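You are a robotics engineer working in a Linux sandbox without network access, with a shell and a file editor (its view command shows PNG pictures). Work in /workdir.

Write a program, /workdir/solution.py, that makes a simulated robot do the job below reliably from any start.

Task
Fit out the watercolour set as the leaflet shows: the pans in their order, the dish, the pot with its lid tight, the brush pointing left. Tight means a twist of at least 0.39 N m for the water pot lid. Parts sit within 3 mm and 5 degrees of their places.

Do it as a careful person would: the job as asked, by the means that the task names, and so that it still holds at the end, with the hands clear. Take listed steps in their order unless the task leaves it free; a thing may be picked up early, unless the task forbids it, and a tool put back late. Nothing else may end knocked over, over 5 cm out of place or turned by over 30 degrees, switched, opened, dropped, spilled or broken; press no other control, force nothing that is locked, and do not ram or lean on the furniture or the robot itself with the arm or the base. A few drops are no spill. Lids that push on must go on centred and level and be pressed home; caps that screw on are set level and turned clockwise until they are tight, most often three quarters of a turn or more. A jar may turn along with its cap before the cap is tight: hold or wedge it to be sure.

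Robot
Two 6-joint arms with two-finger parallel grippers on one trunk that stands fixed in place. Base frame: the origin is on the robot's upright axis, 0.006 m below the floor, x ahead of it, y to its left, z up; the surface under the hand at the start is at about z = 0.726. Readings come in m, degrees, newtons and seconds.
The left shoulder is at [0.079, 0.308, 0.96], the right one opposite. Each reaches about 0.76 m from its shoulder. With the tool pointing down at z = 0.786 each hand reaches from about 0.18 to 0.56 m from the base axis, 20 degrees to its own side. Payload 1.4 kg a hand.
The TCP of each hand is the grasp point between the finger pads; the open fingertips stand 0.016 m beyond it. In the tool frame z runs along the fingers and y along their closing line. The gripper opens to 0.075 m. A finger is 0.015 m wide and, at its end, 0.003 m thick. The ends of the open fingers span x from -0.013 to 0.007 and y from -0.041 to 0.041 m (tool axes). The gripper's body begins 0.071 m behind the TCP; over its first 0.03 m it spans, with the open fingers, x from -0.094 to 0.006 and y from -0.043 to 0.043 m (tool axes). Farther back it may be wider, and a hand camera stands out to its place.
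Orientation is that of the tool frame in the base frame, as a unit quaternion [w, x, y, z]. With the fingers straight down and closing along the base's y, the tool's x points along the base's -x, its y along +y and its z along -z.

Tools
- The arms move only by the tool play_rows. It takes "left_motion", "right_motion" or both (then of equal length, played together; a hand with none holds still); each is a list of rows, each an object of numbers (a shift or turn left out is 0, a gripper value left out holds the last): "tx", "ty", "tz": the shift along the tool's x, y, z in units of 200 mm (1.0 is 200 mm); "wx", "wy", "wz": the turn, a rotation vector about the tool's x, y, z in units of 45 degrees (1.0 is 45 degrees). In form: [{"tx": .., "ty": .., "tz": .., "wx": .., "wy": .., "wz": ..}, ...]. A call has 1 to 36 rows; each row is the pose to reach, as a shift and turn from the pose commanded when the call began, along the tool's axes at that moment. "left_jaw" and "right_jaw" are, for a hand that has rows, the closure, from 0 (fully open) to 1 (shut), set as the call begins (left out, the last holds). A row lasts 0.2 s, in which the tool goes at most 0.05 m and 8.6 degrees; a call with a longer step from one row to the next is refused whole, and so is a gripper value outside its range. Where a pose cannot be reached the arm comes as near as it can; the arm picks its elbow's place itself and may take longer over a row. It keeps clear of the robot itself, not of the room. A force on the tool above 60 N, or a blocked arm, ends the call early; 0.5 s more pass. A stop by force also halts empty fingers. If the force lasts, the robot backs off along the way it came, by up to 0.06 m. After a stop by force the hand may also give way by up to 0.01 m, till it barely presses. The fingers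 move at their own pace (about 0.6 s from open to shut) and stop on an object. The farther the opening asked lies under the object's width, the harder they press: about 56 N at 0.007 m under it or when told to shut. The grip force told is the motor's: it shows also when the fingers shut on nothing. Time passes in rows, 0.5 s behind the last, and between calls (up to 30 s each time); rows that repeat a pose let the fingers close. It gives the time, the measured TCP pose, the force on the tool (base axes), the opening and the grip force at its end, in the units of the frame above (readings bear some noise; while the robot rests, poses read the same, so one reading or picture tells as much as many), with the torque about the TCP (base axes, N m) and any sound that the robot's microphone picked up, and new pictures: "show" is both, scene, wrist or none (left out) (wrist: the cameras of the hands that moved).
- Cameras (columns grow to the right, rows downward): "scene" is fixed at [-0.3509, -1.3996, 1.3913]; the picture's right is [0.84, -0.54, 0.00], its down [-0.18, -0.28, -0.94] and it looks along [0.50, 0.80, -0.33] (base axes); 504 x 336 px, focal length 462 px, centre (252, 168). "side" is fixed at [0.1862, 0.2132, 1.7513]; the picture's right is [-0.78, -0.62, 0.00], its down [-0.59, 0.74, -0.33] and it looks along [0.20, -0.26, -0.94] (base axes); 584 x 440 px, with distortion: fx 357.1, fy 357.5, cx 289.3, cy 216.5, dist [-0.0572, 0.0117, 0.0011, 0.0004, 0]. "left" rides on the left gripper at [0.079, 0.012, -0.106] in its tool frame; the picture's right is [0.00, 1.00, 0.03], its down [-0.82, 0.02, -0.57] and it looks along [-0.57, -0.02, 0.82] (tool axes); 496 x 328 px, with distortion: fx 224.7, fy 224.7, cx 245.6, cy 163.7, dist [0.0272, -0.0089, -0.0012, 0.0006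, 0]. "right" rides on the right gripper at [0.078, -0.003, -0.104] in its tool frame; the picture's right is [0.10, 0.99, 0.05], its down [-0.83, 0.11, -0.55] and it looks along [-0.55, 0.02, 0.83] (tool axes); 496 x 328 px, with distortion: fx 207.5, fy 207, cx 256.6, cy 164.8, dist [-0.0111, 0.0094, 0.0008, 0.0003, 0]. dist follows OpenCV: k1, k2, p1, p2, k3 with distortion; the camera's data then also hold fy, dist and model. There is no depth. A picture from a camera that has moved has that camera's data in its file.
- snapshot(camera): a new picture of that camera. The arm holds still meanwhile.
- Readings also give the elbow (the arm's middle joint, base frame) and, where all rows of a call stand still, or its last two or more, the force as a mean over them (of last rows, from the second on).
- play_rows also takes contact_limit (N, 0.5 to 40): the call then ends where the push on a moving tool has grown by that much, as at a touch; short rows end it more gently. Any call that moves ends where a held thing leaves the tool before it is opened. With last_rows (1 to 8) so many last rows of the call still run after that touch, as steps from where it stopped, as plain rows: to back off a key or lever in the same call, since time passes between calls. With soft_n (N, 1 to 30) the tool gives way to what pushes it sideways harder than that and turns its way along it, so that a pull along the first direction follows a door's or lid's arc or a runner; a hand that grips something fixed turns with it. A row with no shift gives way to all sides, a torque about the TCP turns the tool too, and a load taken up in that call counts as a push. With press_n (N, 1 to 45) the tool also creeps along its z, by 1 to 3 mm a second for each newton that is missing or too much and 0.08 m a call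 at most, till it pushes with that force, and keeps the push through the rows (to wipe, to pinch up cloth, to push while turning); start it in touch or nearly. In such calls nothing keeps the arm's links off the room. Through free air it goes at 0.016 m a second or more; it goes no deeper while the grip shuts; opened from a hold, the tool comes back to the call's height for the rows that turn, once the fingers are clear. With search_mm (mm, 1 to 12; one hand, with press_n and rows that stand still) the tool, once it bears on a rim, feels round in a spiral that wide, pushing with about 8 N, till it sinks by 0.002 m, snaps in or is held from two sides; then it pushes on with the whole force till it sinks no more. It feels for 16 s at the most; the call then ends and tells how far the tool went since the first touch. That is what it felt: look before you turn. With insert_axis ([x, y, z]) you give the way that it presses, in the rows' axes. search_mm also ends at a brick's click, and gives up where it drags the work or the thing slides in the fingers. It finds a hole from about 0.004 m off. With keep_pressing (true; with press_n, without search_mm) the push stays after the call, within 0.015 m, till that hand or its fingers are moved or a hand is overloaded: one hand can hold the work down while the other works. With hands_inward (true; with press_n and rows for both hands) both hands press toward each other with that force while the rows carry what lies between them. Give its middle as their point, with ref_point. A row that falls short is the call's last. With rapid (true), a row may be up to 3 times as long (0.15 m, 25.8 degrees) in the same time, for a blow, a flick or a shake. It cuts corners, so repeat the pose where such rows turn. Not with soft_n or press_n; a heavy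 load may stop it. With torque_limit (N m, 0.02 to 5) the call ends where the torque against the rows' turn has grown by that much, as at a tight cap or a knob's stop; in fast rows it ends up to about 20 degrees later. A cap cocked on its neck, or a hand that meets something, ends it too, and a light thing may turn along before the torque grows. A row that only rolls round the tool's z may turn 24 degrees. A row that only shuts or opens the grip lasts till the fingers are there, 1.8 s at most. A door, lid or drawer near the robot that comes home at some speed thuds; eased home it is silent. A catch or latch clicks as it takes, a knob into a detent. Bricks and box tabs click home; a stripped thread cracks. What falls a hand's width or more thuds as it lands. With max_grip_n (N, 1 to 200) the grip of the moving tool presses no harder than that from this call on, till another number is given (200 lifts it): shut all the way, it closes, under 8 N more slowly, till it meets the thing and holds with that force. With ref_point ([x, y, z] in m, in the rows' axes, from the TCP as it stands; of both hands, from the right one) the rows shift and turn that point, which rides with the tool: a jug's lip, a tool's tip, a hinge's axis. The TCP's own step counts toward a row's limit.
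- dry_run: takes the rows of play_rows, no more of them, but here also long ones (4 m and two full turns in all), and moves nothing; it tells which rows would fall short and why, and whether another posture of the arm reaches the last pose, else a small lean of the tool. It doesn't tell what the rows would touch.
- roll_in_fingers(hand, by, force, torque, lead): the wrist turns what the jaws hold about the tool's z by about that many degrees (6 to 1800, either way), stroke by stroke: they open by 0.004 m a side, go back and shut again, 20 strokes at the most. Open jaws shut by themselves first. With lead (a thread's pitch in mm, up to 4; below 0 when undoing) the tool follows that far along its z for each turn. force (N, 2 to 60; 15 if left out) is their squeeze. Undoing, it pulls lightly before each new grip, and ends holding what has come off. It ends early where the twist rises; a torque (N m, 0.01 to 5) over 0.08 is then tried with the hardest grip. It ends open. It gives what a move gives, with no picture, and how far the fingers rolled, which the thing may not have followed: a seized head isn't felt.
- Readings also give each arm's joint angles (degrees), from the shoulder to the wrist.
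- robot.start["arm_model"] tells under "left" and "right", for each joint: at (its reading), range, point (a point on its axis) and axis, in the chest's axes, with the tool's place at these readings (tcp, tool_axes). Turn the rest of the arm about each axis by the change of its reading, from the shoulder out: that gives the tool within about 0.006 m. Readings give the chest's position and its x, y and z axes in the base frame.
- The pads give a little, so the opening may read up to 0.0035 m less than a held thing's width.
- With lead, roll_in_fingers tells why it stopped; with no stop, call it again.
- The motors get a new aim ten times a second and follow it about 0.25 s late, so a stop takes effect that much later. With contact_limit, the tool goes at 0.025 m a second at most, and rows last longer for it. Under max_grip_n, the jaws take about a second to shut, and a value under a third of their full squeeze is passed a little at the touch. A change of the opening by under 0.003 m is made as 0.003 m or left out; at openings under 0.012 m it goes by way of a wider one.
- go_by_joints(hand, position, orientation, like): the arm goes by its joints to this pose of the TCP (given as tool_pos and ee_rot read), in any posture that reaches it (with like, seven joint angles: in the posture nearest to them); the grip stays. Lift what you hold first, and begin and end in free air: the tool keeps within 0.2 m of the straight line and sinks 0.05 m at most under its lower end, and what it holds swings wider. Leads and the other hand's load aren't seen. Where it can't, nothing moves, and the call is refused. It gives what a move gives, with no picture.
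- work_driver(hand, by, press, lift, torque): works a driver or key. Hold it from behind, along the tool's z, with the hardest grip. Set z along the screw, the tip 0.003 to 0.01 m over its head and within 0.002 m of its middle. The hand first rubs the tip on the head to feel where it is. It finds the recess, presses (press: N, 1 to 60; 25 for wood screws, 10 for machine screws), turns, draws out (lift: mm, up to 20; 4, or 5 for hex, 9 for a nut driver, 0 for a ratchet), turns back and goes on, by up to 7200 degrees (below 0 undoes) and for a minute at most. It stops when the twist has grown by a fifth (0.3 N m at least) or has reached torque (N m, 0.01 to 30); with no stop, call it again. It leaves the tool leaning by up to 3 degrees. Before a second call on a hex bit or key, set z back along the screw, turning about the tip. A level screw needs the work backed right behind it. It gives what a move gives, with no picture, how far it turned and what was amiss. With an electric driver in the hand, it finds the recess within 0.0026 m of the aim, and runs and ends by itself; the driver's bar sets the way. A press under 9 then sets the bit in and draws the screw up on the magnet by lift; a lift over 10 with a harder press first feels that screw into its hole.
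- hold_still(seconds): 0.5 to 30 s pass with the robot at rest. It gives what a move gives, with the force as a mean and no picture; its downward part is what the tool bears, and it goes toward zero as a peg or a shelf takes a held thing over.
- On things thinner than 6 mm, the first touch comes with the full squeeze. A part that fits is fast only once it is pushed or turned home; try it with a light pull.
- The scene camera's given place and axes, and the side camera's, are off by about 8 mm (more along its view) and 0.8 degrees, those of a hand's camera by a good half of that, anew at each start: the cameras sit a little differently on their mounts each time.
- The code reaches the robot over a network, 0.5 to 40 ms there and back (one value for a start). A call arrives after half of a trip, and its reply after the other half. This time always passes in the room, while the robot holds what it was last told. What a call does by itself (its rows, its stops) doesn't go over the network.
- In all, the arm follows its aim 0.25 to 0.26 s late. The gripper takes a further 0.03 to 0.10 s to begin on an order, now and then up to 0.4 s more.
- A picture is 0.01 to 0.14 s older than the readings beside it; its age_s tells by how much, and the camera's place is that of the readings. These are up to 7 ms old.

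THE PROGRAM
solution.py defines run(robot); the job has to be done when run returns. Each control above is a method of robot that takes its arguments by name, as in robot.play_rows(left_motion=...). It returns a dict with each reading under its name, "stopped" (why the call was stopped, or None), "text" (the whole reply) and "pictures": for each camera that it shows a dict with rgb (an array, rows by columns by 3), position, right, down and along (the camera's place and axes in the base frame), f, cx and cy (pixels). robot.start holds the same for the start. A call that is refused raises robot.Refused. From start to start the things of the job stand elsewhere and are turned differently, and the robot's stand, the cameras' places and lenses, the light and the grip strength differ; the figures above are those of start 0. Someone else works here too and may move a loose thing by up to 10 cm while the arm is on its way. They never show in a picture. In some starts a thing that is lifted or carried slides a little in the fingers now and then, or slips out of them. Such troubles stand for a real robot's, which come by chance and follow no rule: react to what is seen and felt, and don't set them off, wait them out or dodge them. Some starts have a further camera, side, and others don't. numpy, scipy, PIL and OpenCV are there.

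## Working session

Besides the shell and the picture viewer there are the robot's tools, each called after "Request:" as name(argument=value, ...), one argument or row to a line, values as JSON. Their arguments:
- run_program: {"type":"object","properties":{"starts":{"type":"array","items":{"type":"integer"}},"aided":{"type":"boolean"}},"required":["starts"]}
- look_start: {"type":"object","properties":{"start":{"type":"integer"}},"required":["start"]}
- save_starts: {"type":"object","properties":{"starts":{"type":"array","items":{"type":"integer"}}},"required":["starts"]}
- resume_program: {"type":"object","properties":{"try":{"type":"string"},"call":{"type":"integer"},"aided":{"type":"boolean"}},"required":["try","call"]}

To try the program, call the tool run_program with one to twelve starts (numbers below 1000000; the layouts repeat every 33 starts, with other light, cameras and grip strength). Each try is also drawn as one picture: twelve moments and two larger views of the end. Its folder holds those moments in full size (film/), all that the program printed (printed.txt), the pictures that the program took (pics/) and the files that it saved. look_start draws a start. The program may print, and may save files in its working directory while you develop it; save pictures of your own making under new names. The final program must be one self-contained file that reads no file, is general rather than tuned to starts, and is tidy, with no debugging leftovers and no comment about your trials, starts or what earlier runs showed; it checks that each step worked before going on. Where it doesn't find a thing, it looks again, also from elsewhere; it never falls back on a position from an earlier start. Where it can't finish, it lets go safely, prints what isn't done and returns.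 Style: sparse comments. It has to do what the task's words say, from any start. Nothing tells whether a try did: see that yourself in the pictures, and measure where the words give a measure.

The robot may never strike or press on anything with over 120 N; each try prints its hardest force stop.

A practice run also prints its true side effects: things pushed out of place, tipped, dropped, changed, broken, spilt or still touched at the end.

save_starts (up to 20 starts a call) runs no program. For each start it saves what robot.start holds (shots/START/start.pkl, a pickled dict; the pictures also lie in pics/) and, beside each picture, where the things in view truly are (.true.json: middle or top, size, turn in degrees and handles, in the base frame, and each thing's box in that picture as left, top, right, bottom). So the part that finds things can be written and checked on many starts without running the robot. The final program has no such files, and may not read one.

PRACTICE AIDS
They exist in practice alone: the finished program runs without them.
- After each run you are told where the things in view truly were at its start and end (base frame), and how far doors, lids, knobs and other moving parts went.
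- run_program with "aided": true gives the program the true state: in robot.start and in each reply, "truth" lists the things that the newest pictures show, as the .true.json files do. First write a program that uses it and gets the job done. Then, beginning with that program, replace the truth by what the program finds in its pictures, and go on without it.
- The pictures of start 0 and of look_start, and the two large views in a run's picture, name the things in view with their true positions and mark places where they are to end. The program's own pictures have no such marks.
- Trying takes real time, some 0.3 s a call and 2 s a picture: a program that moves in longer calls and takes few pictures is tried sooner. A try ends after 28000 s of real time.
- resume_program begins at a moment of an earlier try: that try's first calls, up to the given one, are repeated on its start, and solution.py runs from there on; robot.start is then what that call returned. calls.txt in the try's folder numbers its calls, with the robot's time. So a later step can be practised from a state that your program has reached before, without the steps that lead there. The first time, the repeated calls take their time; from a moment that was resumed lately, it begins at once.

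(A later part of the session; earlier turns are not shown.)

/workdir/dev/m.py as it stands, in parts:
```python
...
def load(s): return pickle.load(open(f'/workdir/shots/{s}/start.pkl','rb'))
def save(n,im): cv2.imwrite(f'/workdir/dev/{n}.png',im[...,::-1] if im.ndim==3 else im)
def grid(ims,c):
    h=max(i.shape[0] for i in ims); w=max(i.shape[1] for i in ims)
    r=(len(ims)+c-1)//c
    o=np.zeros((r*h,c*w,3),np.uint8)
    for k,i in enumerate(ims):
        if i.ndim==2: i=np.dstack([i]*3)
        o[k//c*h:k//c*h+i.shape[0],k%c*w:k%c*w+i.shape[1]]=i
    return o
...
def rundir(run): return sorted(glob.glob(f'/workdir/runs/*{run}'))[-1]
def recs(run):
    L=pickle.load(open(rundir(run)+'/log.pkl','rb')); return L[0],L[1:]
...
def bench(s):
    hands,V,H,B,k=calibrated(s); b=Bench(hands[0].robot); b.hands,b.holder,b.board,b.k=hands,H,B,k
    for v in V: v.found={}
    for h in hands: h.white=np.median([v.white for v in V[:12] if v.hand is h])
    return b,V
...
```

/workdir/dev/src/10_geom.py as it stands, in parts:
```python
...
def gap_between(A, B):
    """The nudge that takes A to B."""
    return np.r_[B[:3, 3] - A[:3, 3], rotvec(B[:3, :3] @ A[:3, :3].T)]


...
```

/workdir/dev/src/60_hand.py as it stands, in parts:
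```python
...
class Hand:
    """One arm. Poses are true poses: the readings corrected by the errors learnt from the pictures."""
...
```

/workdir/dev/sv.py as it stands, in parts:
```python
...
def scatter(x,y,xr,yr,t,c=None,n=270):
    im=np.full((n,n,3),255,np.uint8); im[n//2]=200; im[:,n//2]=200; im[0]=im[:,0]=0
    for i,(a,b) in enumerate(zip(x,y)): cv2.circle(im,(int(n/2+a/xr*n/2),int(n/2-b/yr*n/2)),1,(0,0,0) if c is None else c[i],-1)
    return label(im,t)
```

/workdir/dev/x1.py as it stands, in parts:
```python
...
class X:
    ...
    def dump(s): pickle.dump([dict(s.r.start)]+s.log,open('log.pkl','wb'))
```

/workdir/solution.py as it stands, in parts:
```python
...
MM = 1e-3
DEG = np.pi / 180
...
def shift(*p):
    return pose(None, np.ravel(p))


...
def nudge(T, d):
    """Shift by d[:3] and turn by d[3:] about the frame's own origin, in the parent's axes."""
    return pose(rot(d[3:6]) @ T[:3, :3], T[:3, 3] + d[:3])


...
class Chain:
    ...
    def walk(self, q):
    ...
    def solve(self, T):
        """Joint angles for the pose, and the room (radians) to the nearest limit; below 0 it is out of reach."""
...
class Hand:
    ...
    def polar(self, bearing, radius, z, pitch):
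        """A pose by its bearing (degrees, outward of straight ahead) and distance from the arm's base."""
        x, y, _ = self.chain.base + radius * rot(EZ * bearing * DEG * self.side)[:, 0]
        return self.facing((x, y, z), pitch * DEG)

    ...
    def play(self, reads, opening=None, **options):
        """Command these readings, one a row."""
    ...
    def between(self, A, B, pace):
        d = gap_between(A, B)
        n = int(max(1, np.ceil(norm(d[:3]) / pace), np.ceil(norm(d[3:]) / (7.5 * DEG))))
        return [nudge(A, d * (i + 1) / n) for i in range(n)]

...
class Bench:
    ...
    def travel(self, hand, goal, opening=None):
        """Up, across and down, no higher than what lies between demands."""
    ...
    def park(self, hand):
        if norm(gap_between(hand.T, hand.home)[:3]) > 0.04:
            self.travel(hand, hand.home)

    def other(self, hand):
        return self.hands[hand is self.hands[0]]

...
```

```bash
cd /workdir/dev && cat src/88_lid.py src/90_job.py dbg.py exp7.py exp8.py sv.py ed.py m.py show.py t2.py
```

```text
# ---------------------------------------------------------------- screwing the lid on

RUN_DOWN = 560 * DEG
TWIST = 0.72  # N m as read: the 0.39 asked for, the wrist's friction and a margin
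FOOT = shift(0, 0, -JAR_Z) @ turn(EX * np.pi)
CLASP = np.array([0, 0, 9 * MM])  # where the pot's axis passes through the helping hand's frame
STAND_BY = 0.07
CLASP_DEPTH = 43.0  # how far under the lid's top that is


class Closer(Handler):
    def spin(self, hand, T, angle):
        """Turn the hand about the z axis of frame T."""
        start, n = hand.true(hand.command), int(np.ceil(abs(angle) / (7 * DEG) + 1e-6))
        axis = shift(start[:3, 3] - hand.T[:3, 3]) @ T
        rows = [hand.read(axis @ turn(EZ * angle * (i + 1) / n) @ inv(axis) @ start) for i in range(n)]
        hand.play(rows + rows[-1:])

    def best_stroke(self):
        """Hand, grip, first tool pose and angle of a long clockwise stroke on the lid, from whose end it can be lifted."""
        boxes, best, step = self.boxes(self.lid, self.pot), (np.inf,), 15 * DEG
        for hand, grip in itertools.product(self.hands, self.lid.grips(self.k)):
            tools = [self.lid.T @ turn(-EZ * step * i) @ grip.T for i in range(24)] * 2
            cost = [self.effort(hand, tool, grip.opening, boxes, 0.5) for tool in tools[:24]] * 2
            for first, n in itertools.product(range(24), range(3, 11)):
                total = max(cost[first:first + n + 1]) + 10 / n + (np.pi - slope(grip.T)) / (15 * DEG)
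                if total < best[0]:
                    total += self.effort(hand, shift(0, 0, 0.025) @ tools[first + n], grip.opening, boxes, 0) / 2
                    best = min(best, (total, hand, grip, tools[first], n * step), key=lambda b: b[0])
        if best[0] == np.inf:
            raise Trouble("no way to turn the lid")
        note('stroke', best[0], best[1].name, 180 - slope(best[2].T) / DEG, best[4] / DEG)
        return best[1:]

    def screw_down(self):
        """Run the lid down on the seated pot, which turns along once the lid is snug, and lift both by the lid."""
        lid, jar = self.lid, self.jar
        hand, grip, tool, stroke = self.best_stroke()
        hold = inv(lid.T) @ tool
        self.park(self.other(hand))
        self.travel(hand, hand.raised(tool, 0.04), OPEN)
        self.watch(hand, lid, 18 * MM)
        for i in range(int(np.ceil(RUN_DOWN / stroke))):
            if i:
                hand.step(EZ * max(3 * MM - hand.slack, 0))
                hand.carried.clear()
                hand.set_jaw(grip.opening + 6 * MM)
                self.spin(hand, lid.T, stroke)
                self.watch(hand, lid, 8 * MM)
            self.close_on(hand, lid, hold, grip, not i)
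            hand.step(-EZ * (hand.slack + MM), GENTLE)
            self.spin(hand, hand.T @ hand.carried[lid], -stroke)
            st('stroke', hand)
        hand.step(EZ * 0.016, 2 * MM)
        hand.move(hand.raised(hand.T, 0.02), 4 * MM)
        view = self.watch(hand, lid, 8 * MM)
        left_behind = fit_pose(view, lambda eye: pot_shape(eye, self.k), self.pot.T, spread(3, 1), 6 * MM)
        note('left behind', left_behind.support)
        if left_behind.support > 0.6:
            raise Trouble("the lid hasn't caught the thread")
        self.parts[9:11], jar.T = [jar], lid.T
        hand.carried[jar] = hand.carried.pop(lid)

    def clasp(self, helper, T):
        """The helping hand's pose, from the side and square to the axis of the pot at T."""
        p = apply(T, (0, 0, -CLASP_DEPTH * self.k))
        return pose(swing(EZ, T[:3, 2]) @ helper.facing(p, 85 * DEG)[:3, :3], p) @ shift(-CLASP)

    def meeting(self, hand):
        """A low pose for the closed pot at which both hands have room, with a finger on the lid toward the helper."""
        helper, grip, boxes = self.other(hand), inv(hand.carried[self.jar]), self.boxes(self.jar)
        best = np.inf, None
        for z, x, y in itertools.product(np.arange(0.14, 0.24, 0.015), np.arange(0.28, 0.53, 0.04), np.arange(-0.24, 0.25, 0.04)):
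            p = np.array([x, y, self.table + z])
            cost, clasp = 15 * z + 0.3 * (self.on_holder(p) > -0.03), self.clasp(helper, shift(p))
            for back in (0, STAND_BY / 2, STAND_BY):
                cost += self.effort(helper, clasp @ shift(0, 0, -back), OPEN, boxes, 0) if cost < best[0] else 0
            for half in (0, np.pi):
                total, T = cost, pose(rot(EZ * (helper.bearing(p) - np.arctan2(grip[1, 1], grip[0, 1]) + half)), p)
                for a in (-25, 25):
                    total += self.effort(hand, T @ turn(EZ * a * DEG) @ grip, hand.gap, boxes, 0) if total < best[0] else 0
                best = min(best, (total, T), key=lambda b: b[0])
        if best[1] is None:
            raise Trouble("no room for both hands at the pot")
        note('meeting', best[0], best[1][:3, 3] * 1000)
        return best[1]

    def clasp_pot(self, hand, helper):
        """Guide the helping hand round the pot by its own camera."""
        foot = pose(FOOT, FOOT[:3, 3] * self.k)
        T = hand.T @ hand.carried[self.jar]
        self.travel(helper, self.clasp(helper, T) @ shift(0, 0, -STAND_BY), OPEN)
        for back, search, close in ((0.035, 0.03, 3), (0, 8 * MM, 1.5)):
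            for _ in range(7):
                view = helper.look()
                fit = fit_pose(view, lambda eye: foot_shape(eye, self.k), T @ foot, spread(10, np.array([1.5, 1.5, 0.03])), search,
                               reaches=(5, 4, 3, 2, 1.5), plane=view.T)
                note('foot', fit.support, fit.count, gap_between(T @ foot, fit.T) / U)
                if fit.support < 0.5:
                    raise Trouble("the helping hand doesn't see the pot")
                T = fit.T @ inv(foot)
                d = gap_between(helper.T, self.clasp(helper, T) @ shift(0, 0, -back))
                note('clasp', d / U)
                if within(d, close, 3, 2):
                    break
                helper.step(d, 4 * MM)

    def tighten(self, hand):
        """One hand holds the pot from the side while the other turns the lid, a stroke at a time."""
        helper, jar = self.other(hand), self.jar
        axis = lambda: hand.T @ hand.carried[jar]
        twist = lambda: -np.dot(hand.reply[hand.name + "_ft_torque"], hand.reading[:3, 2])
        self.travel(hand, self.meeting(hand) @ turn(EZ * 20 * DEG) @ inv(hand.carried[jar]))
        self.watch(hand, jar, 8 * MM)
        self.clasp_pot(hand, helper)
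        for _ in range(18):
            helper.set_jaw(0, 5, max_grip_n=200)
            st('clasped %.1f' % (helper.gap * 1000), hand)
            if abs(helper.gap - 2 * POT_R * self.k + 1.5 * MM) > 3.5 * MM:
                raise Trouble("the helping hand missed the pot")
            for steps in range(1, 9):
                self.spin(hand, axis(), -5 * DEG)
                st('twist', hand)
                if twist() > TWIST:
                    self.tight = True
                    break
            helper.set_jaw(helper.gap + 0.016, 4)
            if self.tight:
                break
            self.spin(hand, axis(), 40 * DEG)
        helper.move(helper.T @ shift(0, 0, -STAND_BY), 6 * MM)
        self.park(helper)
# ---------------------------------------------------------------- the job

class Job(Closer):
    def find_holder_again(self):
        for distance, roll in ((0.26, 0), (0.33, -40), (0.33, 40), (0.22, 0)):
            hand = self.nearest_hand(self.holder[:3, 3])
            for view in self.tour(hand, [hand.aimed(self.holder[:3, 3], distance, roll)]):
                if (fit := self.spot_holder(view)) is not None:
                    return self.set_holder(fit.T)
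        raise Trouble("the holder wasn't found again")

    def inspect(self, part):
        seat = self.holder @ part.seat(self.k)
        hand = self.nearest_hand(seat[:3, 3])
        for view in self.tour(hand, [hand.aimed(seat[:3, 3], 0.19, 0, 15)]):
            part.T = seat
            self.check_seat(view, part)

    def back_off(self, hand):
        """Lift the hand out of the work, with what it still holds."""
        hand.play([hand.command] * 7)
        for part, hold in hand.carried.items():
            part.T = hand.T @ hold
        if hand.gap < 6 * MM:
            hand.carried.clear()
        if not hand.carried:
            hand.set_jaw(hand.gap + 7 * MM)
        if hand.T[2, 3] < self.table + 0.11:
            hand.move(hand.raised(hand.T, 0.035), 4 * MM)

    def recover(self, part):
        """After a mishap: get clear, and see anew where the holder and the part are."""
        for hand in self.hands:
            self.back_off(hand)
        at_seat = part.T is not None and norm(gap_between(part.T, self.target(part))[:2]) < 0.015
        self.find_holder_again()
        for hand in self.hands:
            if part in hand.carried:
                return self.stand(hand, part)
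        if at_seat:
            with contextlib.suppress(Trouble):
                return self.inspect(part)
        self.search([part])

    def fit(self, part):
        upset = part.T is None
        for _ in range(9):
            try:
                if upset:
                    self.recover(part)
                upset = False
                if part.home is not None:
                    return
                hand, spot = self.take(part)
                if spot is None:
                    self.put(hand, part)
                else:
                    self.stand(hand, part, spot)
            except Trouble as trouble:
                note('TROUBLE', trouble)
                upset = True

    def survey(self):
        views = self.calibrate()
        self.read_leaflet(views)
        with contextlib.suppress(Trouble):
            self.search(self.parts, views)


# ---- development only
import pickle as _pickle, time as _time, traceback as _tb
np.set_printoptions(precision=2, suppress=True, linewidth=200)
_LOG, _TXT = [], []
U = np.array([MM] * 3 + [DEG] * 3)
def note(*a):
    _TXT.append('#%d ' % (len(_LOG) - 1) + ' '.join(' '.join(('%.3g' % x if isinstance(x, float) else str(x)).split()) for x in a))
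_look = Hand.look
def _look2(self):
    v = _look(self)
    v.rec = dict(png=cv2.imencode('.png', v.rgb)[1], hand=self.name, reading=v.reading, gap=v.gap, T=v.T, tool=v.tool, fits=[],
                 reply={k: x for k, x in self.reply.items() if k not in ('pictures', 'text')}, cmd=self.command)
    _LOG.append(v.rec)
    return v
Hand.look = _look2
_fit = fit_pose
def fit_pose(view, shape, T, *a, **k):
    f = _fit(view, shape, T, *a, **k)
    if hasattr(view, 'rec'):
        uv, _, seen = drawn(view, shape(apply(inv(f.T), view.T[:3, 3])), f.T)
        view.rec['fits'].append((uv[seen].astype(np.float32), f.support, f.T, T))
    return f
class _Spy:
    def __init__(s, r): s._r = r; s.n = 0; s.truth = []
    def __getattr__(s, n):
        a = getattr(s._r, n)
        if n in ('start', 'Refused'): return a
        def call(**k):
            r = a(**k); s.n += 1
            if r.get('truth'): s.truth = r['truth']
            extra = [l for l in r['text'].split('\n') if not l.startswith(('left_', 'right_', 'time', 'chest', 'taken', 'left joints', 'right joints', 'truth', 'stops so far', 'stopped in'))]
            if r['stopped'] or extra: note('CALL', s.n, n, r['stopped'], ' | '.join(extra)[:400])
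            return r
        return call
_run = run
def run(robot):
    t = _time.time()
    try: _run(_Spy(robot))
    except Exception: note(_tb.format_exc()); print(_tb.format_exc()[-600:])
    note('real time', _time.time() - t, 'cpu', _time.process_time())
    _pickle.dump([dict(robot.start)] + _LOG, open('log.pkl', 'wb'))
    open('notes.txt', 'w').write('\n'.join(_TXT) + '\n')
def st(tag, hand):
    hand.look()
    T = {t['name']: t for t in getattr(hand.robot, 'truth', [])}; r = hand.reply; o = 'left' if hand.name == 'right' else 'right'
    g = lambda n: (T[n]['centre'], T[n]['yaw'], T[n]['tilt']) if n in T else (0, 0, 0)
    p, l = g('water pot'), g('water pot lid')
    note('ST', tag, 'Mz', float(np.dot(r[hand.name + '_ft_torque'], -hand.reading[:3, 2])), 'F', r[hand.name + '_contact_force'], r[o + '_contact_force'], r[o + '_ft_torque'][2], 'lag', gap_between(hand.command, hand.reading)[5] / DEG, 'pot', p[1:], 'rel', (l[1] - p[1]) % 360, 'call', hand.robot.n)
TWIST = 1.5
def run(robot):
    b = Job(robot); b.survey(); b.fit(b.pot); b.fit(b.lid)
    b.screw_down(); hand = b.nearest_hand(b.jar.T[:3, 3]); b.tighten(hand); b.put(hand, b.jar); b.park(hand)
def run(robot):
    import pickle
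    b = Bench(robot); out = []
    for hi, args in ((0, (-25, 0.57, 0.85, 33)), (0, (-25, 0.42, 0.86, 10)), (1, (-20, 0.55, 0.86, 28))):
        h = b.hands[hi]; b.park(b.other(h)); b.travel(h, h.polar(*args)); C = h.reading
        for pi, (pace, gain, hold, smooth) in enumerate(((12, 1, 1, 0), (4, 1, 1, 0), (1, 1, 1, 0), (4, 1, 8, 0), (1, 1, 8, 0), (4, .5, 1, 0), (1, .5, 1, 0), (4, 0, 1, 0), (4, 0, 8, 0), (2, 1, 1, 8), (4, 1, 25, 0))):
            rng = np.random.default_rng(0)
            for t in range(8):
                G = shift(rng.uniform(-5, 5, 3) * MM) @ C
                for it in range(4):
                    A = h.command; d = gap_between(h.reading, G) * (gain if it else 1); goal = nudge(A, d); rows = h.between(A, goal, pace * MM)
                    if smooth: rows = [nudge(A, d * (1 - np.cos(np.pi * (i + 1) / smooth)) / 2) for i in range(smooth)]
                    h.play(rows + [goal] * hold); out.append((hi, args, pi, t, it, G, h.command, h.reading))
    pickle.dump(out, open('servo.pkl', 'wb'))
from m import *
def sets():
    for s in(10,6,2):
        o=pickle.load(open(rundir('019_start%d'%s)+'/servo.pkl','rb')); st,L=recs('019_start%d'%s)
        class R: start=st
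        for p in range(3):
            oo=o[352*p:352*p+352]; h=Hand(R,('left','right')[oo[0][0]])
            yield s,p,h,oo,np.array([h.chain.solve(r[6])[0] for r in oo])/DEG,np.array([h.chain.solve(r[7])[0] for r in oo])/DEG
def scatter(x,y,xr,yr,t,c=None,n=270):
    im=np.full((n,n,3),255,np.uint8); im[n//2]=200; im[:,n//2]=200; im[0]=im[:,0]=0
    for i,(a,b) in enumerate(zip(x,y)): cv2.circle(im,(int(n/2+a/xr*n/2),int(n/2-b/yr*n/2)),1,(0,0,0) if c is None else c[i],-1)
    return label(im,t)
def sub(path,*pairs):
    path=path if '/' in path else __import__('glob').glob('/workdir/dev/src/*%s*'%path)[0]
    s=open(path).read()
    for a,b in zip(pairs[::2],pairs[1::2]):
        assert s.count(a)==1,(s.count(a),a)
        s=s.replace(a,b)
    open(path,'w').write(s)
import pickle, numpy as np, cv2, sys
def load(s): return pickle.load(open(f'/workdir/shots/{s}/start.pkl','rb'))
def save(n,im): cv2.imwrite(f'/workdir/dev/{n}.png',im[...,::-1] if im.ndim==3 else im)
def grid(ims,c):
    h=max(i.shape[0] for i in ims); w=max(i.shape[1] for i in ims)
    r=(len(ims)+c-1)//c
    o=np.zeros((r*h,c*w,3),np.uint8)
    for k,i in enumerate(ims):
        if i.ndim==2: i=np.dstack([i]*3)
        o[k//c*h:k//c*h+i.shape[0],k%c*w:k%c*w+i.shape[1]]=i
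    return o
import json,glob
def truth(s):
    T={}
    for f in glob.glob(f'/workdir/shots/{s}/pics/*.true.json'):
        for t in json.load(open(f))['things']: T[t['name']]=t
    return T
np.set_printoptions(precision=3,suppress=True,linewidth=170)
def src(*names):
    return '\n\n'.join(open(f).read() for f in sorted(glob.glob('/workdir/dev/src/*.py')) if not names or any(n in f for n in names))
for _f in sorted(glob.glob('/workdir/dev/src/*.py')): exec(compile(open(_f).read(),_f,'exec'))
def log(run): return pickle.load(open(glob.glob(f'/workdir/runs/{run}*/log.pkl')[0],'rb'))
def u8(a): return np.clip(a,0,255).astype(np.uint8)
def readT(r,h): return pose(from_quaternion(r[h+'_ee_rot']),r[h+'_tool_pos'])
def zoom(im,c,half,k,marks=(),gain=1.0):
    hx,hy=(half,half) if np.isscalar(half) else half
    M=np.array([[k,0,(hx-c[0])*k],[0,k,(hy-c[1])*k]],float)
    o=u8(cv2.warpAffine(im,M,(int(2*hx*k),int(2*hy*k)),flags=cv2.INTER_CUBIC)*gain)
    for uv,col in marks:
        for p in np.reshape(uv,(-1,2)):
            if np.abs(p).max()<5000: cv2.circle(o,tuple(np.rint((M@np.r_[p,1])*16).astype(int).tolist()),18,col,-1,cv2.LINE_AA,4)
    return o
def label(im,t):
    cv2.putText(im,str(t),(3,14),0,0.5,(0,0,0),3); cv2.putText(im,str(t),(3,14),0,0.5,(255,255,0),1); return im
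def gridlines(im,xs,ys,step=0.01):
    for a,ax in ((xs,0),(ys,1)):
        for g in np.arange(np.ceil(min(a)/step),np.floor(max(a)/step)+1)*step:
            i=int(np.argmin(abs(a-g)))
            if ax==0: im[::4,i]=(255,0,0); cv2.putText(im,'%d'%round(g*1000),(i+1,10),0,0.35,(0,0,255))
            else: im[i,::4]=(255,0,0); cv2.putText(im,'%d'%round(g*1000),(1,i-1),0,0.35,(0,0,255))
    return im
U=np.array([MM]*3+[DEG]*3)
def calviews(run):
    L=log(run); out=[]
    for h in('left','right'):
        rs=[r for r in L[1:] if r['hand']==h]
        op=[r for r in rs if r[h+'_finger_gap']>0.074]
        pic=dict(op[0]['pictures'][h]); pic['rgb']=u8(np.mean([r['pictures'][h]['rgb'] for r in op if r['tag']!='holder'],0))
        v=View(pic); v.T=inv(readT(op[0],h))@v.T; g=op[0][h+'_finger_gap']
        mv=np.array(list(itertools.product(*[np.arange(-10,11)*MM]*3)))
        T=shift(mv[sweep(v,finger_shape(g),np.eye(4),mv).argmax()])
        f=fit_pose(v,lambda e:finger_shape(g),T,U*[4,4,4,.3,.3,.3]); M=inv(f.T)@v.T
        for r in rs:
            u=View(r['pictures'][h]); u.tool=readT(r,h); u.T=u.tool@M; u.M=M; u.r=r; u.hand=h; u.tag=r['tag']; u.gap=r[h+'_finger_gap']
            blank_gripper(u,u.tool,u.gap); out.append(u)
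    return L[0],out
def scale_of(s): return truth(s)['watercolour work board']['size'][0]/0.675
def rundir(run): return sorted(glob.glob(f'/workdir/runs/*{run}'))[-1]
def recs(run):
    L=pickle.load(open(rundir(run)+'/log.pkl','rb')); return L[0],L[1:]
def mkview(st,r):
    v=View(dict(st['pictures'][r['hand']],rgb=cv2.imdecode(r['png'],1))); v.T=r['T']; v.tool=r['tool']; v.gap=r['gap']; v.reading=r['reading']; blank_gripper(v,v.tool,v.gap); return v
def note(*a): pass
def aligned_truth(s,H,k):
    TT=truth(s%33); t=TT['walnut paint holder']
    A=pose(rot(EZ*heading(H)),H[:3,3])@inv(pose(rot(EZ*t['yaw']*DEG),np.array(t['centre'])+EZ*3.7*k)); out={}
    for n,t in TT.items():
        if 'size' in t: out[n]=(A@pose(rot(EZ*t['yaw']*DEG),np.array(t['centre'])+EZ*t['size'][2]/2*('brush' not in n)),t['tilt'])
    return out
def replay(s):
    st,L=recs('010_start%d'%s); H,k=L[0]['H'],L[0]['k']
    class R: start=st
    hands={n:Hand(R,n) for n in('left','right')}; V=[]
    for r in L:
        v=mkview(st,r); h=v.hand=hands[r['hand']]; h.mount=r['mount']; v.eye=None; v.grazing=[]; V.append(v)
    return list(hands.values()),V,H,k
def calibrated(s):
    hands,V,H,k=replay(s); H,B,k,E=pickle.load(open('/workdir/dev/calib.pkl','rb'))[s]
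    for h,e in zip(hands,E): h.errors=e
    return hands,[v.hand.locate(v) for v in V],H,B,k
def bench(s):
    hands,V,H,B,k=calibrated(s); b=Bench(hands[0].robot); b.hands,b.holder,b.board,b.k=hands,H,B,k
    for v in V: v.found={}
    for h in hands: h.white=np.median([v.white for v in V[:12] if v.hand is h])
    return b,V
def partviews(run):
    st,L=recs(run); txt=open(rundir(run)+'/notes.txt').read().split('\n'); k=scale_of(int(run.split('start')[1])%33)*MM; out=[]
    for l in txt:
        g=re.match(r'#(\d+) (\w+ pan|dish|pot|lid|brush) ([\d.]+) ',l)
        if g:
            r=L[int(g[1])]; v=mkview(st,r); v.i=int(g[1]); v.name=g[2]; v.k=k; v.fits=r['fits']; v.run=run; v.r=r
            v.held=r['reply'][r['hand']+'_finger_force']>8
            if v.held: v.free[:]=1; blank_gripper(v,v.tool,v.gap+6*MM)
            out.append(v)
    return out
# show.py RUN idx,idx,a-b [zoom half-width] [n = no marks] -> dev/a.png
from m import *
st,L=recs(sys.argv[1]); idx=[]
for t in sys.argv[2].split(','):
    a=[int(x) for x in t.split('-')]; idx+=range(a[0],a[-1]+1)
z=int(sys.argv[3]) if len(sys.argv)>3 else 0; o=[]
cols=[(255,255,0),(0,255,255),(255,0,255),(0,255,0)]
for i in idx:
    if i>=len(L): break
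    r=L[i]; v=mkview(st,r); mk=[(f[0],cols[j%4]) for j,f in enumerate(r['fits'][-4:])] if len(sys.argv)<5 else []
    o.append(label(zoom(v.rgb,v.project(apply(v.tool,[0,0,0.016])),(z,z*0.75),210/z,mk) if z else zoom(v.rgb,(248,150),(248,150),0.9,mk),'%d %s'%(i,r['hand'][0])))
save('a',grid(o,min(4,len(o))))
from m import *
from scipy.spatial import ConvexHull
def hulls(gap):
    H=[]
    for side in(-1,1):
        P=np.vstack([FINGER_OUTER,FINGER_INNER,[[-95,22,-52],[-95,22,-66],[-95,0,-66],[8,0,-66],[-5.4,2.3,16]]]); H.append((P+[0,gap/2,0])*[1,side,1])
    box=lambda *a: np.array(list(itertools.product(*a)),float)
    H+=[box((-94,8),(-48,48),(-64,-101)),box((-76,-12),(-32,32),(-101,-200)),box((-150,-76),(-32,32),(-134,-198)),box((0,92),(-14,14),(-92,-120))]
    out=[]
    for P in H:
        c=ConvexHull(P); S=np.vstack([np.linspace(P[a],P[b],25) for s in c.simplices for a,b in itertools.combinations(s,2)]); out.append((c.equations,S))
    return out
def clear(A,B,ha,hb):
    best=(1e9,)
    for X,h1,h2 in((inv(A)@B,ha,hb),(inv(B)@A,hb,ha)):
        for j,(_,S) in enumerate(h2):
            P=apply(X,S*MM)/MM
            for i,(E,_) in enumerate(h1): best=min(best,((P@E[:,:3].T+E[:,3]).max(1).min(),i,j))
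    return best[0]
ha=hulls(42)
def poseB(lean,depth,z,back=0): return shift(0,0,-depth*MM)@pose(rot(-EY*lean*DEG)@DOWN)@shift(0,0,-(z+back)*MM)
print('yaw   ',np.arange(0,91,10))
for gap in(42,):
  hb=hulls(gap)
  for lean,depth,z,pitch in((90,47,9,0),(95,47,9,0),(100,47,9,0),(105,47,9,0),(110,45,9,0),(100,44,6,0),(100,47,9,10),(100,47,9,20),(100,47,9,35),(110,45,9,35)):
    print(gap,lean,depth,z,pitch,np.array([clear(grip_pose(9*MM,pitch*DEG,y*DEG),poseB(lean,depth,z),ha,hb) for y in range(0,91,10)]).round().astype(int))
```

View /workdir/start0/pics/000_side.png

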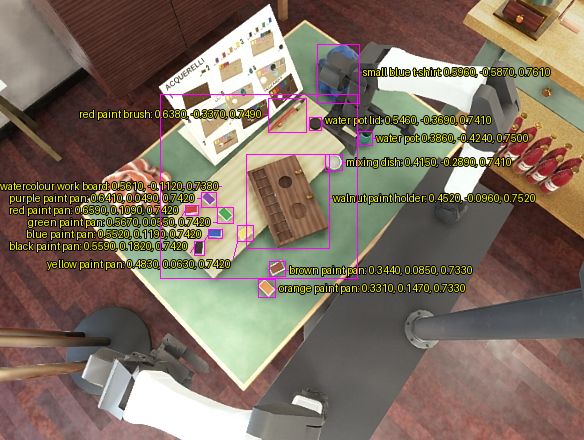

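View /workdir/start0/pics/000_scene.png

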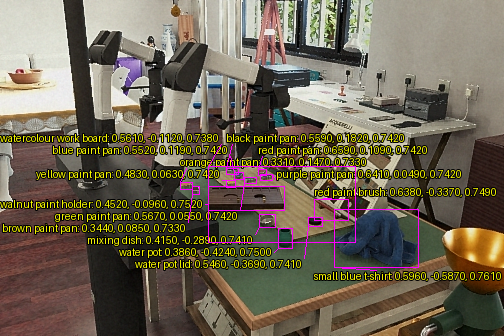

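```bash
cd /workdir/dev && ls /workdir/runs | tail -12; cat t.py; grep -n "CALL\|TROUBLE" /workdir/runs/018_start1/notes.txt | cut -c1-330 | head -14
```

```text
017_start0
017_start1
017_start3
017_start6
018_start0
018_start1
018_start10
018_start3
018_start6
019_start10
019_start2
019_start6
from m import *
for s in (33,35):
    acc={}
    for l in open('../runs/012_start%d/notes.txt'%s):
        g=re.match(r'(?:#\d+ )?(dither|hold|fast|slow|down) \[(.*?)\] \[(.*?)\]',l)
        if g: acc.setdefault(g[1],[]).append(np.array((g[2]+' '+g[3]).split(),float))
    for n,a in acc.items(): print(s,n,np.mean(a,0)[6:].round(1),np.std(a,0).round(2))
178:#98 TROUBLE right hand: it fell short
179:#99 TROUBLE right hand: it fell short
180:#100 TROUBLE right hand: it fell short
181:#101 TROUBLE right hand: it fell short
182:#102 TROUBLE right hand: it fell short
183:#103 TROUBLE right hand: it fell short
184:#104 TROUBLE right hand: it fell short
185:#105 TROUBLE right hand: it fell short
```

```bash
cd /workdir/dev && sed -n 165,180p /workdir/runs/018_start1/notes.txt | cut -c1-200; tail -32 /workdir/runs/018_start1/calls.txt | cut -c1-220; cat > t.py <<'E'
from m import *
st,L=recs('018_start1')
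for i in range(94,len(L)):
    r=L[i]; print(i,r['hand'],r['reading'][:3,3],gap_between(r['cmd'],r['reading'])/U,r['gap'],r['reply'][r['hand']+'_contact_force'])
E
python3 t.py
```

```text
#94 AT [ 1.96 1.03 5.45 -3.36 5.21 0.38] slack -4.61 F [-0.2, -8.1, 30.8]
#95 lid 0.903 56 [ 0.16 -0. -0.1 0. -0. 0. ] loose 0.00141 1.06
#95 holder 0.995 206 [-1.37 0.07 -0.77 -0.16 0.18 0.09]
#95 AT [ 1.7 1.22 5.62 -3.8 5.04 0.09] slack -5.15 F [0.7, -10.2, 37.5]
#96 lid 0.812 52 [ 0.39 -0.04 -0.38 0. -0. -0. ] loose 0.0672 0.988
#96 holder 0.995 207 [-0.61 1.31 -0.12 0.23 -0.04 0.06]
#96 AT [ 0.83 0.3 5.91 -3.24 5.1 -0.27] slack -5.4 F [3.3, -12.1, 42.4]
#97 lid 0.846 55 [ 0.59 -0.09 -0.66 0. -0. -0. ] loose 0.0633 1.33
#97 holder 0.976 202 [-0.3 0.1 -0.12 -0.12 0.11 0.05]
#97 AT [ 0.53 -0.11 5.86 -3.39 5.45 -0.31] slack -5.88 F [-0.4, -12.7, 43.3]
#98 lid 0.908 59 [ 0.68 -0.11 -0.74 0. -0. -0. ] loose 0.0586 1.47
#98 holder 0.976 203 [-0.01 1.2 0.09 0.04 0.05 0.02]
#98 AT [ 0.14 -0.21 5.88 -3.46 5.45 -0.19] slack -5.96 F [-0.9, -13.0, 40.7]
#98 TROUBLE right hand: it fell short
#99 TROUBLE right hand: it fell short
#100 TROUBLE right hand: it fell short
532 532.7 s play_rows
533 534.6 s play_rows
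534 537.1 s play_rows
535 540.8 s play_rows
536 540.8 s snapshot
537 541.7 s play_rows
538 541.7 s snapshot
539 542.6 s play_rows
540 542.6 s snapshot
541 543.6 s play_rows
542 548.4 s play_rows
543 549.1 s go_by_joints
544 551.0 s play_rows
545 552.1 s play_rows
546 554.0 s play_rows
547 556.5 s play_rows
548 560.3 s play_rows
549 560.3 s snapshot
550 561.2 s play_rows
551 561.2 s snapshot
552 562.1 s play_rows
553 562.1 s snapshot
554 563.0 s play_rows
555 567.8 s play_rows
556 568.5 s go_by_joints
557 573.2 s play_rows
558 573.2 s snapshot
559 574.1 s play_rows
560 574.1 s snapshot
561 575.0 s play_rows
562 575.0 s snapshot
563 575.9 s play_rows
94 right [ 0.311 -0.186  0.803] [ 1.381 -9.919  7.511 -1.738 -0.475  0.785] 0.0439 [-0.2, -8.1, 30.8]
95 right [ 0.311 -0.185  0.803] [  1.956 -12.021   8.043  -2.704  -0.272   1.021] 0.0439 [0.7, -10.2, 37.5]
96 right [ 0.309 -0.183  0.802] [  2.791 -13.644   8.291  -3.209  -0.836   0.815] 0.0439 [3.3, -12.1, 42.4]
97 right [ 0.308 -0.183  0.802] [  4.31  -14.577   8.768  -3.707  -1.109   0.581] 0.0439 [-0.4, -12.7, 43.3]
98 right [ 0.308 -0.181  0.802] [  4.556 -15.473   8.854  -4.052  -1.378   0.455] 0.0439 [-0.9, -13.0, 40.7]
99 right [ 0.324 -0.121  0.891] [ 1.324  0.315 -0.35  -0.097 -0.662 -0.733] 0.0439 [-3.3, -2.7, -1.6]
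100 right [ 0.328 -0.12   0.895] [-0.032  0.376 -1.882  0.796 -0.021  0.333] 0.0439 [5.0, 2.8, -1.7]
101 right [ 0.328 -0.122  0.897] [-0.552 -0.012 -0.921  0.578  0.272  0.57 ] 0.0439 [-0.3, -0.1, -3.3]
102 right [ 0.331 -0.122  0.895] [ 1.568  0.21  -3.273  0.372  0.204  0.509] 0.0439 [0.7, -0.1, -3.0]
103 right [ 0.329 -0.119  0.896] [ 0.65   1.977 -2.259  0.433  0.346  0.466] 0.0439 [1.9, 0.5, -3.6]
104 right [ 0.327 -0.12   0.896] [-1.51   1.89  -1.97   0.649  0.046  0.462] 0.0439 [1.5, 0.8, -3.4]
105 right [ 0.331 -0.121  0.895] [ 2.622  0.643 -3.204  0.526  0.008  0.32 ] 0.0439 [2.5, 1.8, -2.2]
106 right [ 0.443 -0.335  0.828] [ 0.508  1.258 -1.92   0.385 -0.071 -0.558] 0.0748 [4.8, 0.1, -1.7]
```

```bash
cd /workdir/dev && cat > t.py <<'E'
from m import *
b,V=bench(0)
for h in b.hands:
  for args in ((-25, 0.57, 0.76, 33),(-25,0.42,0.76,0)):
    T=h.polar(*args); q=h.chain.solve(T)[0]
    print(h.name,q/DEG,[ (gap_between(T,h.chain.walk(q+e*DEG)[0])[:3]/MM).round(1) for e in np.eye(6)])
E
python3 t.py; cat > exp8.py <<'E'
def run(robot):
    import pickle
    b = Bench(robot); out = []
    RU = np.array([0.2, -0.8, -0.35, -1.05, 1.2, 1.25]) * DEG
    for hi, args in ((0, (-25, 0.57, 0.85, 33)), (0, (-25, 0.42, 0.86, 10)), (1, (-20, 0.55, 0.86, 28))):
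        h = b.hands[hi]; b.park(b.other(h)); b.travel(h, h.polar(*args)); C = h.reading
        for pi, (pace, gain, hold, ru) in enumerate(((4, 1, 0, 1), (4, 1, 1, 1), (4, 1, 2, 1), (1, 1, 0, 1), (1, 1, 1, 1), (2, 1, 1, 1), (2, 1, 1, 1.4), (2, 1, 1, 0.7), (2, .7, 1, 1), (4, .7, 1, 1), (2, .5, 1, 1))):
            rng = np.random.default_rng(0)
            for t in range(8):
                G = shift(rng.uniform(-5, 5, 3) * MM) @ C
                for it in range(4):
                    A = h.command; d = gap_between(h.reading, G) * (gain if it else 1); goal = nudge(A, d)
                    up = h.chain.walk(h.chain.solve(goal)[0] + RU * ru)[0]
                    h.play(h.between(A, up, 6 * MM) + [up] * hold + h.between(up, goal, pace * MM) + [goal]); out.append((hi, args, pi, t, it, G, h.command, h.reading))
    pickle.dump(out, open('servo.pkl', 'wb'))
E
cat src/*.py exp8.py dbg.py > ../solution.py
```

```text
left [24.976 59.668 69.352 17.982 90.004  0.004] [array([-4.3, -8.9, -0. ]), array([-3.2,  1.5, -9.6]), array([-5.3,  2.5, -5.6]), array([-3.6,  1.7, -1.6]), array([1.2, 2.7, 0. ]), array([-0.3, -0.7, -0. ])]
left [24.976 55.261 74.332 50.409 90.002  0.004] [array([-3.2, -6.6,  0. ]), array([-3.2,  1.5, -7. ]), array([-5.6,  2.6, -3.1]), array([-3.8,  1.8,  0.8]), array([1.2, 2.7, 0. ]), array([-0.3, -0.7, -0. ])]
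right [25.026 59.681 69.324 18.007 90.003  0.   ] [array([-4.3,  9. , -0. ]), array([-3.2, -1.5, -9.6]), array([-5.3, -2.5, -5.6]), array([-3.6, -1.7, -1.6]), array([ 1.2, -2.6,  0. ]), array([-0.3,  0.7,  0. ])]
right [25.027 55.271 74.321 50.419 90.001  0.001] [array([-3.2,  6.6, -0. ]), array([-3.2, -1.5, -7. ]), array([-5.6, -2.6, -3.1]), array([-3.8, -1.8,  0.8]), array([ 1.2, -2.6,  0. ]), array([-0.3,  0.7,  0. ])]
```

Request:
run_program(
  starts=[10,6,2],
  aided=true,
)

```text
start 10: the program ran to its end; ended at 3004 s after 1062 calls; force stops 0; side effects: none; picture: runs/020_start10/film.png
truly, at the start (base frame, m): walnut paint holder middle [0.541, 0.049, 0.742], turned 16.0 degrees; yellow paint pan middle [0.522, 0.272, 0.731], turned -102.0 degrees; orange paint pan middle [0.379, 0.393, 0.722], turned 139.0 degrees; red paint pan middle [0.577, 0.301, 0.731], turned -115.0 degrees; purple paint pan middle [0.37, 0.158, 0.722], turned -18.0 degrees; blue paint pan middle [0.61, 0.201, 0.731], turned -17.0 degrees; green paint pan middle [0.443, 0.275, 0.731], turned -5.0 degrees; brown paint pan middle [0.63, 0.273, 0.731], turned 128.0 degrees; black paint pan middle [0.54, 0.179, 0.731], turned -29.0 degrees; mixing dish middle [0.53, -0.233, 0.733], turned -30.0 degrees; water pot middle [0.533, -0.307, 0.749], turned 172.0 degrees; red paint brush middle [0.713, -0.201, 0.74], turned -81.0 degrees; water pot lid middle [0.622, -0.266, 0.731], turned -5.0 degrees; watercolour work board middle [0.576, 0.014, 0.727], turned -81.0 degrees
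truly, at the end (base frame, m): walnut paint holder middle [0.541, 0.049, 0.742], turned 16.0 degrees; yellow paint pan middle [0.522, 0.272, 0.731], turned -102.0 degrees; orange paint pan middle [0.379, 0.393, 0.722], turned 139.0 degrees; red paint pan middle [0.577, 0.301, 0.731], turned -115.0 degrees; purple paint pan middle [0.37, 0.158, 0.722], turned -18.0 degrees; blue paint pan middle [0.61, 0.201, 0.731], turned -17.0 degrees; green paint pan middle [0.443, 0.275, 0.731], turned -5.0 degrees; brown paint pan middle [0.63, 0.273, 0.731], turned 128.0 degrees; black paint pan middle [0.54, 0.179, 0.731], turned -29.0 degrees; mixing dish middle [0.53, -0.233, 0.733], turned -30.0 degrees; water pot middle [0.533, -0.307, 0.749], turned 172.0 degrees; red paint brush middle [0.713, -0.201, 0.74], turned -81.0 degrees; water pot lid middle [0.622, -0.266, 0.731], turned -5.0 degrees; watercolour work board middle [0.576, 0.014, 0.727], turned -81.0 degrees; watercolour leaflet middle [0.826, -0.005, 0.842], turned -82.0 degrees; small blue t-shirt middle [0.721, -0.44, 0.75], its own corners (two of the hem, then the upper outer ends) [[0.653, -0.449, 0.717], [0.709, -0.441, 0.716], [0.764, -0.528, 0.716], [0.651, -0.367, 0.721]], the middle of its top edge [0.813, -0.431, 0.717], 21% lying open

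start 6: the program ran to its end; ended at 2973 s after 1061 calls; force stops 0; side effects: none; picture: runs/020_start6/film.png
truly, at the start (base frame, m): walnut paint holder middle [0.497, -0.059, 0.756], turned -168.0 degrees; yellow paint pan middle [0.425, 0.139, 0.745], turned 144.0 degrees; orange paint pan middle [0.398, 0.232, 0.745], turned -43.0 degrees; red paint pan middle [0.612, 0.104, 0.745], turned -28.0 degrees; purple paint pan middle [0.519, 0.11, 0.745], turned -90.0 degrees; blue paint pan middle [0.57, 0.159, 0.745], turned -43.0 degrees; green paint pan middle [0.531, 0.253, 0.745], turned -34.0 degrees; brown paint pan middle [0.561, 0.209, 0.745], turned -67.0 degrees; black paint pan middle [0.466, 0.067, 0.745], turned 154.0 degrees; mixing dish middle [0.467, -0.313, 0.744], turned -101.0 degrees; water pot middle [0.567, -0.408, 0.763], turned -12.0 degrees; red paint brush middle [0.714, -0.291, 0.754], turned 101.0 degrees; water pot lid middle [0.649, -0.318, 0.744], turned -94.0 degrees; watercolour work board middle [0.567, -0.081, 0.741], turned -79.0 degrees
truly, at the end (base frame, m): walnut paint holder middle [0.497, -0.059, 0.756], turned -168.0 degrees; yellow paint pan middle [0.425, 0.139, 0.745], turned 144.0 degrees; orange paint pan middle [0.398, 0.232, 0.745], turned -43.0 degrees; red paint pan middle [0.612, 0.104, 0.745], turned -28.0 degrees; purple paint pan middle [0.519, 0.11, 0.745], turned -90.0 degrees; blue paint pan middle [0.57, 0.159, 0.745], turned -43.0 degrees; green paint pan middle [0.531, 0.253, 0.745], turned -34.0 degrees; brown paint pan middle [0.561, 0.209, 0.745], turned -67.0 degrees; black paint pan middle [0.466, 0.067, 0.745], turned 154.0 degrees; mixing dish middle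 [0.467, -0.313, 0.744], turned -101.0 degrees; water pot middle [0.567, -0.408, 0.763], turned -12.0 degrees; red paint brush middle [0.714, -0.291, 0.754], turned 101.0 degrees; water pot lid middle [0.649, -0.318, 0.744], turned -94.0 degrees; watercolour work board middle [0.567, -0.081, 0.741], turned -79.0 degrees; watercolour leaflet middle [0.822, -0.092, 0.86], turned -79.0 degrees; orange tea towel middle [0.76, 0.255, 0.753], its own corners [[0.763, 0.223, 0.73], [0.742, 0.284, 0.73], [0.733, 0.275, 0.752], [0.787, 0.236, 0.73]], 23% lying open

start 2: the program ran to its end; ended at 2977 s after 1061 calls; force stops 0; side effects: none; picture: runs/020_start2/film.png
truly, at the start (base frame, m): walnut paint holder middle [0.442, -0.15, 0.754], turned 168.0 degrees; yellow paint pan middle [0.621, 0.227, 0.741], turned -168.0 degrees; orange paint pan middle [0.515, 0.247, 0.735], turned -76.0 degrees; red paint pan middle [0.567, 0.12, 0.744], turned -14.0 degrees; purple paint pan middle [0.673, 0.094, 0.744], turned 90.0 degrees; blue paint pan middle [0.693, 0.044, 0.744], turned 134.0 degrees; green paint pan middle [0.528, 0.074, 0.744], turned 161.0 degrees; brown paint pan middle [0.626, 0.121, 0.744], turned 159.0 degrees; black paint pan middle [0.583, 0.048, 0.744], turned 170.0 degrees; mixing dish middle [0.389, -0.326, 0.742], turned 179.0 degrees; water pot middle [0.409, -0.401, 0.761], turned -54.0 degrees; red paint brush middle [0.628, -0.366, 0.752], turned 78.0 degrees; water pot lid middle [0.52, -0.362, 0.743], turned -36.0 degrees; watercolour work board middle [0.577, -0.124, 0.74], turned -102.0 degrees; small blue t-shirt middle [0.554, -0.6, 0.763], its own corners (two of the hem, then the upper outer ends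) [[0.487, -0.585, 0.73], [0.542, -0.596, 0.73], [0.563, -0.698, 0.73], [0.514, -0.508, 0.734]], the middle of its top edge [0.643, -0.624, 0.73], 21% lying open
truly, at the end (base frame, m): walnut paint holder middle [0.442, -0.15, 0.754], turned 168.0 degrees; yellow paint pan middle [0.621, 0.227, 0.741], turned -168.0 degrees; orange paint pan middle [0.515, 0.247, 0.735], turned -76.0 degrees; red paint pan middle [0.567, 0.12, 0.744], turned -14.0 degrees; purple paint pan middle [0.673, 0.094, 0.744], turned 90.0 degrees; blue paint pan middle [0.693, 0.044, 0.744], turned 134.0 degrees; green paint pan middle [0.528, 0.074, 0.744], turned 161.0 degrees; brown paint pan middle [0.626, 0.121, 0.744], turned 159.0 degrees; black paint pan middle [0.583, 0.048, 0.744], turned 170.0 degrees; mixing dish middle [0.389, -0.326, 0.742], turned 179.0 degrees; water pot middle [0.409, -0.401, 0.761], turned -54.0 degrees; red paint brush middle [0.628, -0.366, 0.752], turned 78.0 degrees; water pot lid middle [0.52, -0.362, 0.743], turned -36.0 degrees; watercolour work board middle [0.577, -0.124, 0.74], turned -102.0 degrees; watercolour leaflet middle [0.805, -0.229, 0.858], turned -103.0 degrees; orange tea towel middle [0.887, 0.11, 0.753], its own corners [[0.876, 0.079, 0.729], [0.881, 0.143, 0.729], [0.869, 0.139, 0.751], [0.903, 0.082, 0.729]], 23% lying open
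```

```bash
cd /workdir/dev && cat > t.py <<'E'
from m import *
P=((4, 1, 0, 1), (4, 1, 1, 1), (4, 1, 2, 1), (1, 1, 0, 1), (1, 1, 1, 1), (2, 1, 1, 1), (2, 1, 1, 1.4), (2, 1, 1, 0.7), (2, .7, 1, 1), (4, .7, 1, 1), (2, .5, 1, 1))
E=[];Ld=[]
for s in(10,6,2):
    o=pickle.load(open(rundir('020_start%d'%s)+'/servo.pkl','rb'))
    E.append(np.array([gap_between(r[7],r[5])/U for r in o]).reshape(3,11,8,4,6)); Ld.append(np.array([gap_between(r[7],r[6])/U for r in o]).reshape(3,11,8,4,6))
E=np.concatenate(E);Ld=np.concatenate(Ld)
for i,p in enumerate(P):
    print(p,'rms/it',np.sqrt((E[:,i,1:,:,:3]**2).sum(-1).mean((0,1))).round(2),'axes',np.sqrt((E[:,i,1:,1:]**2).mean((0,1,2))).round(2),'lead sd',np.sqrt(Ld[:,i].reshape(9,-1,6).var(1).mean(0)).round(2))
print(Ld[:,5].mean((1,2)).round(1)); print(np.sqrt((E[:,8,1:,1:]**2).mean((1,2))).round(2))
E
python3 t.py
```

```text
(4, 1, 0, 1) rms/it [2.07 1.97 2.05 1.66] axes [1.14 0.7  1.35 0.16 0.25 0.14] lead sd [0.78 0.56 0.95 0.13 0.18 0.12]
(4, 1, 1, 1) rms/it [1.89 1.94 2.12 2.16] axes [1.22 0.75 1.5  0.16 0.26 0.17] lead sd [0.83 0.57 1.05 0.13 0.19 0.12]
(4, 1, 2, 1) rms/it [1.77 2.06 2.32 2.18] axes [1.29 0.84 1.56 0.17 0.26 0.17] lead sd [0.82 0.58 1.04 0.13 0.18 0.12]
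(1, 1, 0, 1) rms/it [1.71 1.95 1.86 1.62] axes [1.15 0.69 1.22 0.15 0.22 0.19] lead sd [0.79 0.53 0.9  0.12 0.16 0.13]
(1, 1, 1, 1) rms/it [1.64 1.71 1.88 1.88] axes [1.19 0.7  1.19 0.16 0.23 0.17] lead sd [0.78 0.49 0.81 0.12 0.15 0.12]
(2, 1, 1, 1) rms/it [2.04 1.57 1.71 1.77] axes [1.06 0.66 1.13 0.17 0.21 0.19] lead sd [0.76 0.52 0.88 0.13 0.16 0.12]
(2, 1, 1, 1.4) rms/it [1.3  1.23 1.38 1.5 ] axes [0.82 0.57 0.95 0.19 0.21 0.15] lead sd [0.55 0.43 0.66 0.13 0.14 0.11]
(2, 1, 1, 0.7) rms/it [2.57 2.47 2.43 2.27] axes [1.45 0.86 1.7  0.15 0.29 0.15] lead sd [1.02 0.63 1.19 0.13 0.22 0.16]
(2, 0.7, 1, 1) rms/it [2.12 1.71 1.63 1.81] axes [0.99 0.69 1.23 0.16 0.22 0.16] lead sd [0.78 0.56 0.97 0.13 0.17 0.12]
(4, 0.7, 1, 1) rms/it [2.05 1.54 1.43 1.61] axes [0.95 0.64 1.01 0.16 0.21 0.15] lead sd [0.81 0.55 0.88 0.13 0.18 0.12]
(2, 0.5, 1, 1) rms/it [2.12 1.47 1.57 1.65] axes [0.92 0.63 1.09 0.15 0.2  0.15] lead sd [0.75 0.51 0.91 0.13 0.17 0.13]
[[-2.7  0.3 -2.2  0.1  0.6 -0.7]
 [-2.2  0.1 -0.9 -0.2  0.7 -0.6]
 [-1.8 -0.  -2.1 -0.1  0.5  0.6]
 [-2.1 -0.3 -2.4  0.2  0.6 -0.7]
 [-2.  -0.2 -0.9 -0.1  0.7 -0.6]
 [-2.1  0.1 -2.1 -0.1  0.8  0.6]
 [-1.4  0.2 -2.3  0.3  0.5 -0.6]
 [-1.4  0.3 -1.7  0.2  0.6 -0.6]
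 [-1.9  0.2 -2.2  0.   0.6  0.7]]
[[1.1  0.93 1.59 0.15 0.27 0.13]
 [0.98 0.63 0.8  0.17 0.19 0.17]
 [1.2  0.74 1.15 0.14 0.19 0.22]
 [0.9  0.83 1.4  0.16 0.22 0.13]
 [0.89 0.64 0.73 0.16 0.2  0.13]
 [0.79 0.47 1.09 0.13 0.24 0.15]
 [0.92 0.69 1.54 0.16 0.22 0.18]
 [0.92 0.48 0.81 0.17 0.21 0.17]
 [1.13 0.71 1.53 0.17 0.25 0.18]]
```

```bash
cd /workdir/dev && cat > t.py <<'E'
from m import *
D=[];S=[]
for s in(10,6,2):
    o=pickle.load(open(rundir('020_start%d'%s)+'/servo.pkl','rb')); st,L=recs('020_start%d'%s)
    class R: start=st
    for p in range(3):
        oo=o[352*p:352*p+352]; h=Hand(R,('left','right')[oo[0][0]])
        c=np.array([h.chain.solve(r[6])[0] for r in oo])/DEG; q=np.array([h.chain.solve(r[7])[0] for r in oo])/DEG
        D.append((c-q).reshape(11,32,6)); S.append(np.vstack([np.zeros(6),c[1:]-q[:-1]]).reshape(11,32,6))
D=np.array(D);S=np.array(S)
for i in (7,5,6):
    d=D[:,i,1:]-D[:,i,1:].mean(1,keepdims=True); s=S[:,i,1:]-S[:,i,1:].mean(1,keepdims=True)
    print(i,'mean',D[:,i].mean((0,1)),'sd',d.std((0,1)),'corr',(d*s).mean((0,1))/d.std((0,1))/s.std((0,1)))
print(np.corrcoef(d.reshape(-1,6).T).round(2))
from sv import scatter
save('a',grid([scatter(S[:,i,1:,j].ravel(),D[:,i,1:,j].ravel(),3,1,'pol%d j%d'%(i,j+1),n=230) for i in(7,5,6) for j in range(6)],6))
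E
python3 t.py
```

```text
7 mean [-0.     0.189 -0.136  0.414 -0.325 -0.423] sd [0.065 0.148 0.328 0.224 0.121 0.157] corr [0.255 0.312 0.068 0.449 0.636 0.597]
5 mean [-0.009  0.263 -0.165  0.518 -0.427 -0.529] sd [0.068 0.163 0.32  0.227 0.129 0.12 ] corr [ 0.138  0.175  0.06   0.11   0.069 -0.082]
6 mean [-0.012  0.265 -0.117  0.53  -0.435 -0.577] sd [0.061 0.162 0.303 0.248 0.13  0.113] corr [ 0.044 -0.013 -0.048 -0.1   -0.061  0.101]
[[ 1.    0.09 -0.09  0.14  0.72  0.41]
 [ 0.09  1.   -0.89  0.83  0.09  0.04]
 [-0.09 -0.89  1.   -0.89 -0.1  -0.04]
 [ 0.14  0.83 -0.89  1.    0.19  0.09]
 [ 0.72  0.09 -0.1   0.19  1.    0.42]
 [ 0.41  0.04 -0.04  0.09  0.42  1.  ]]
```

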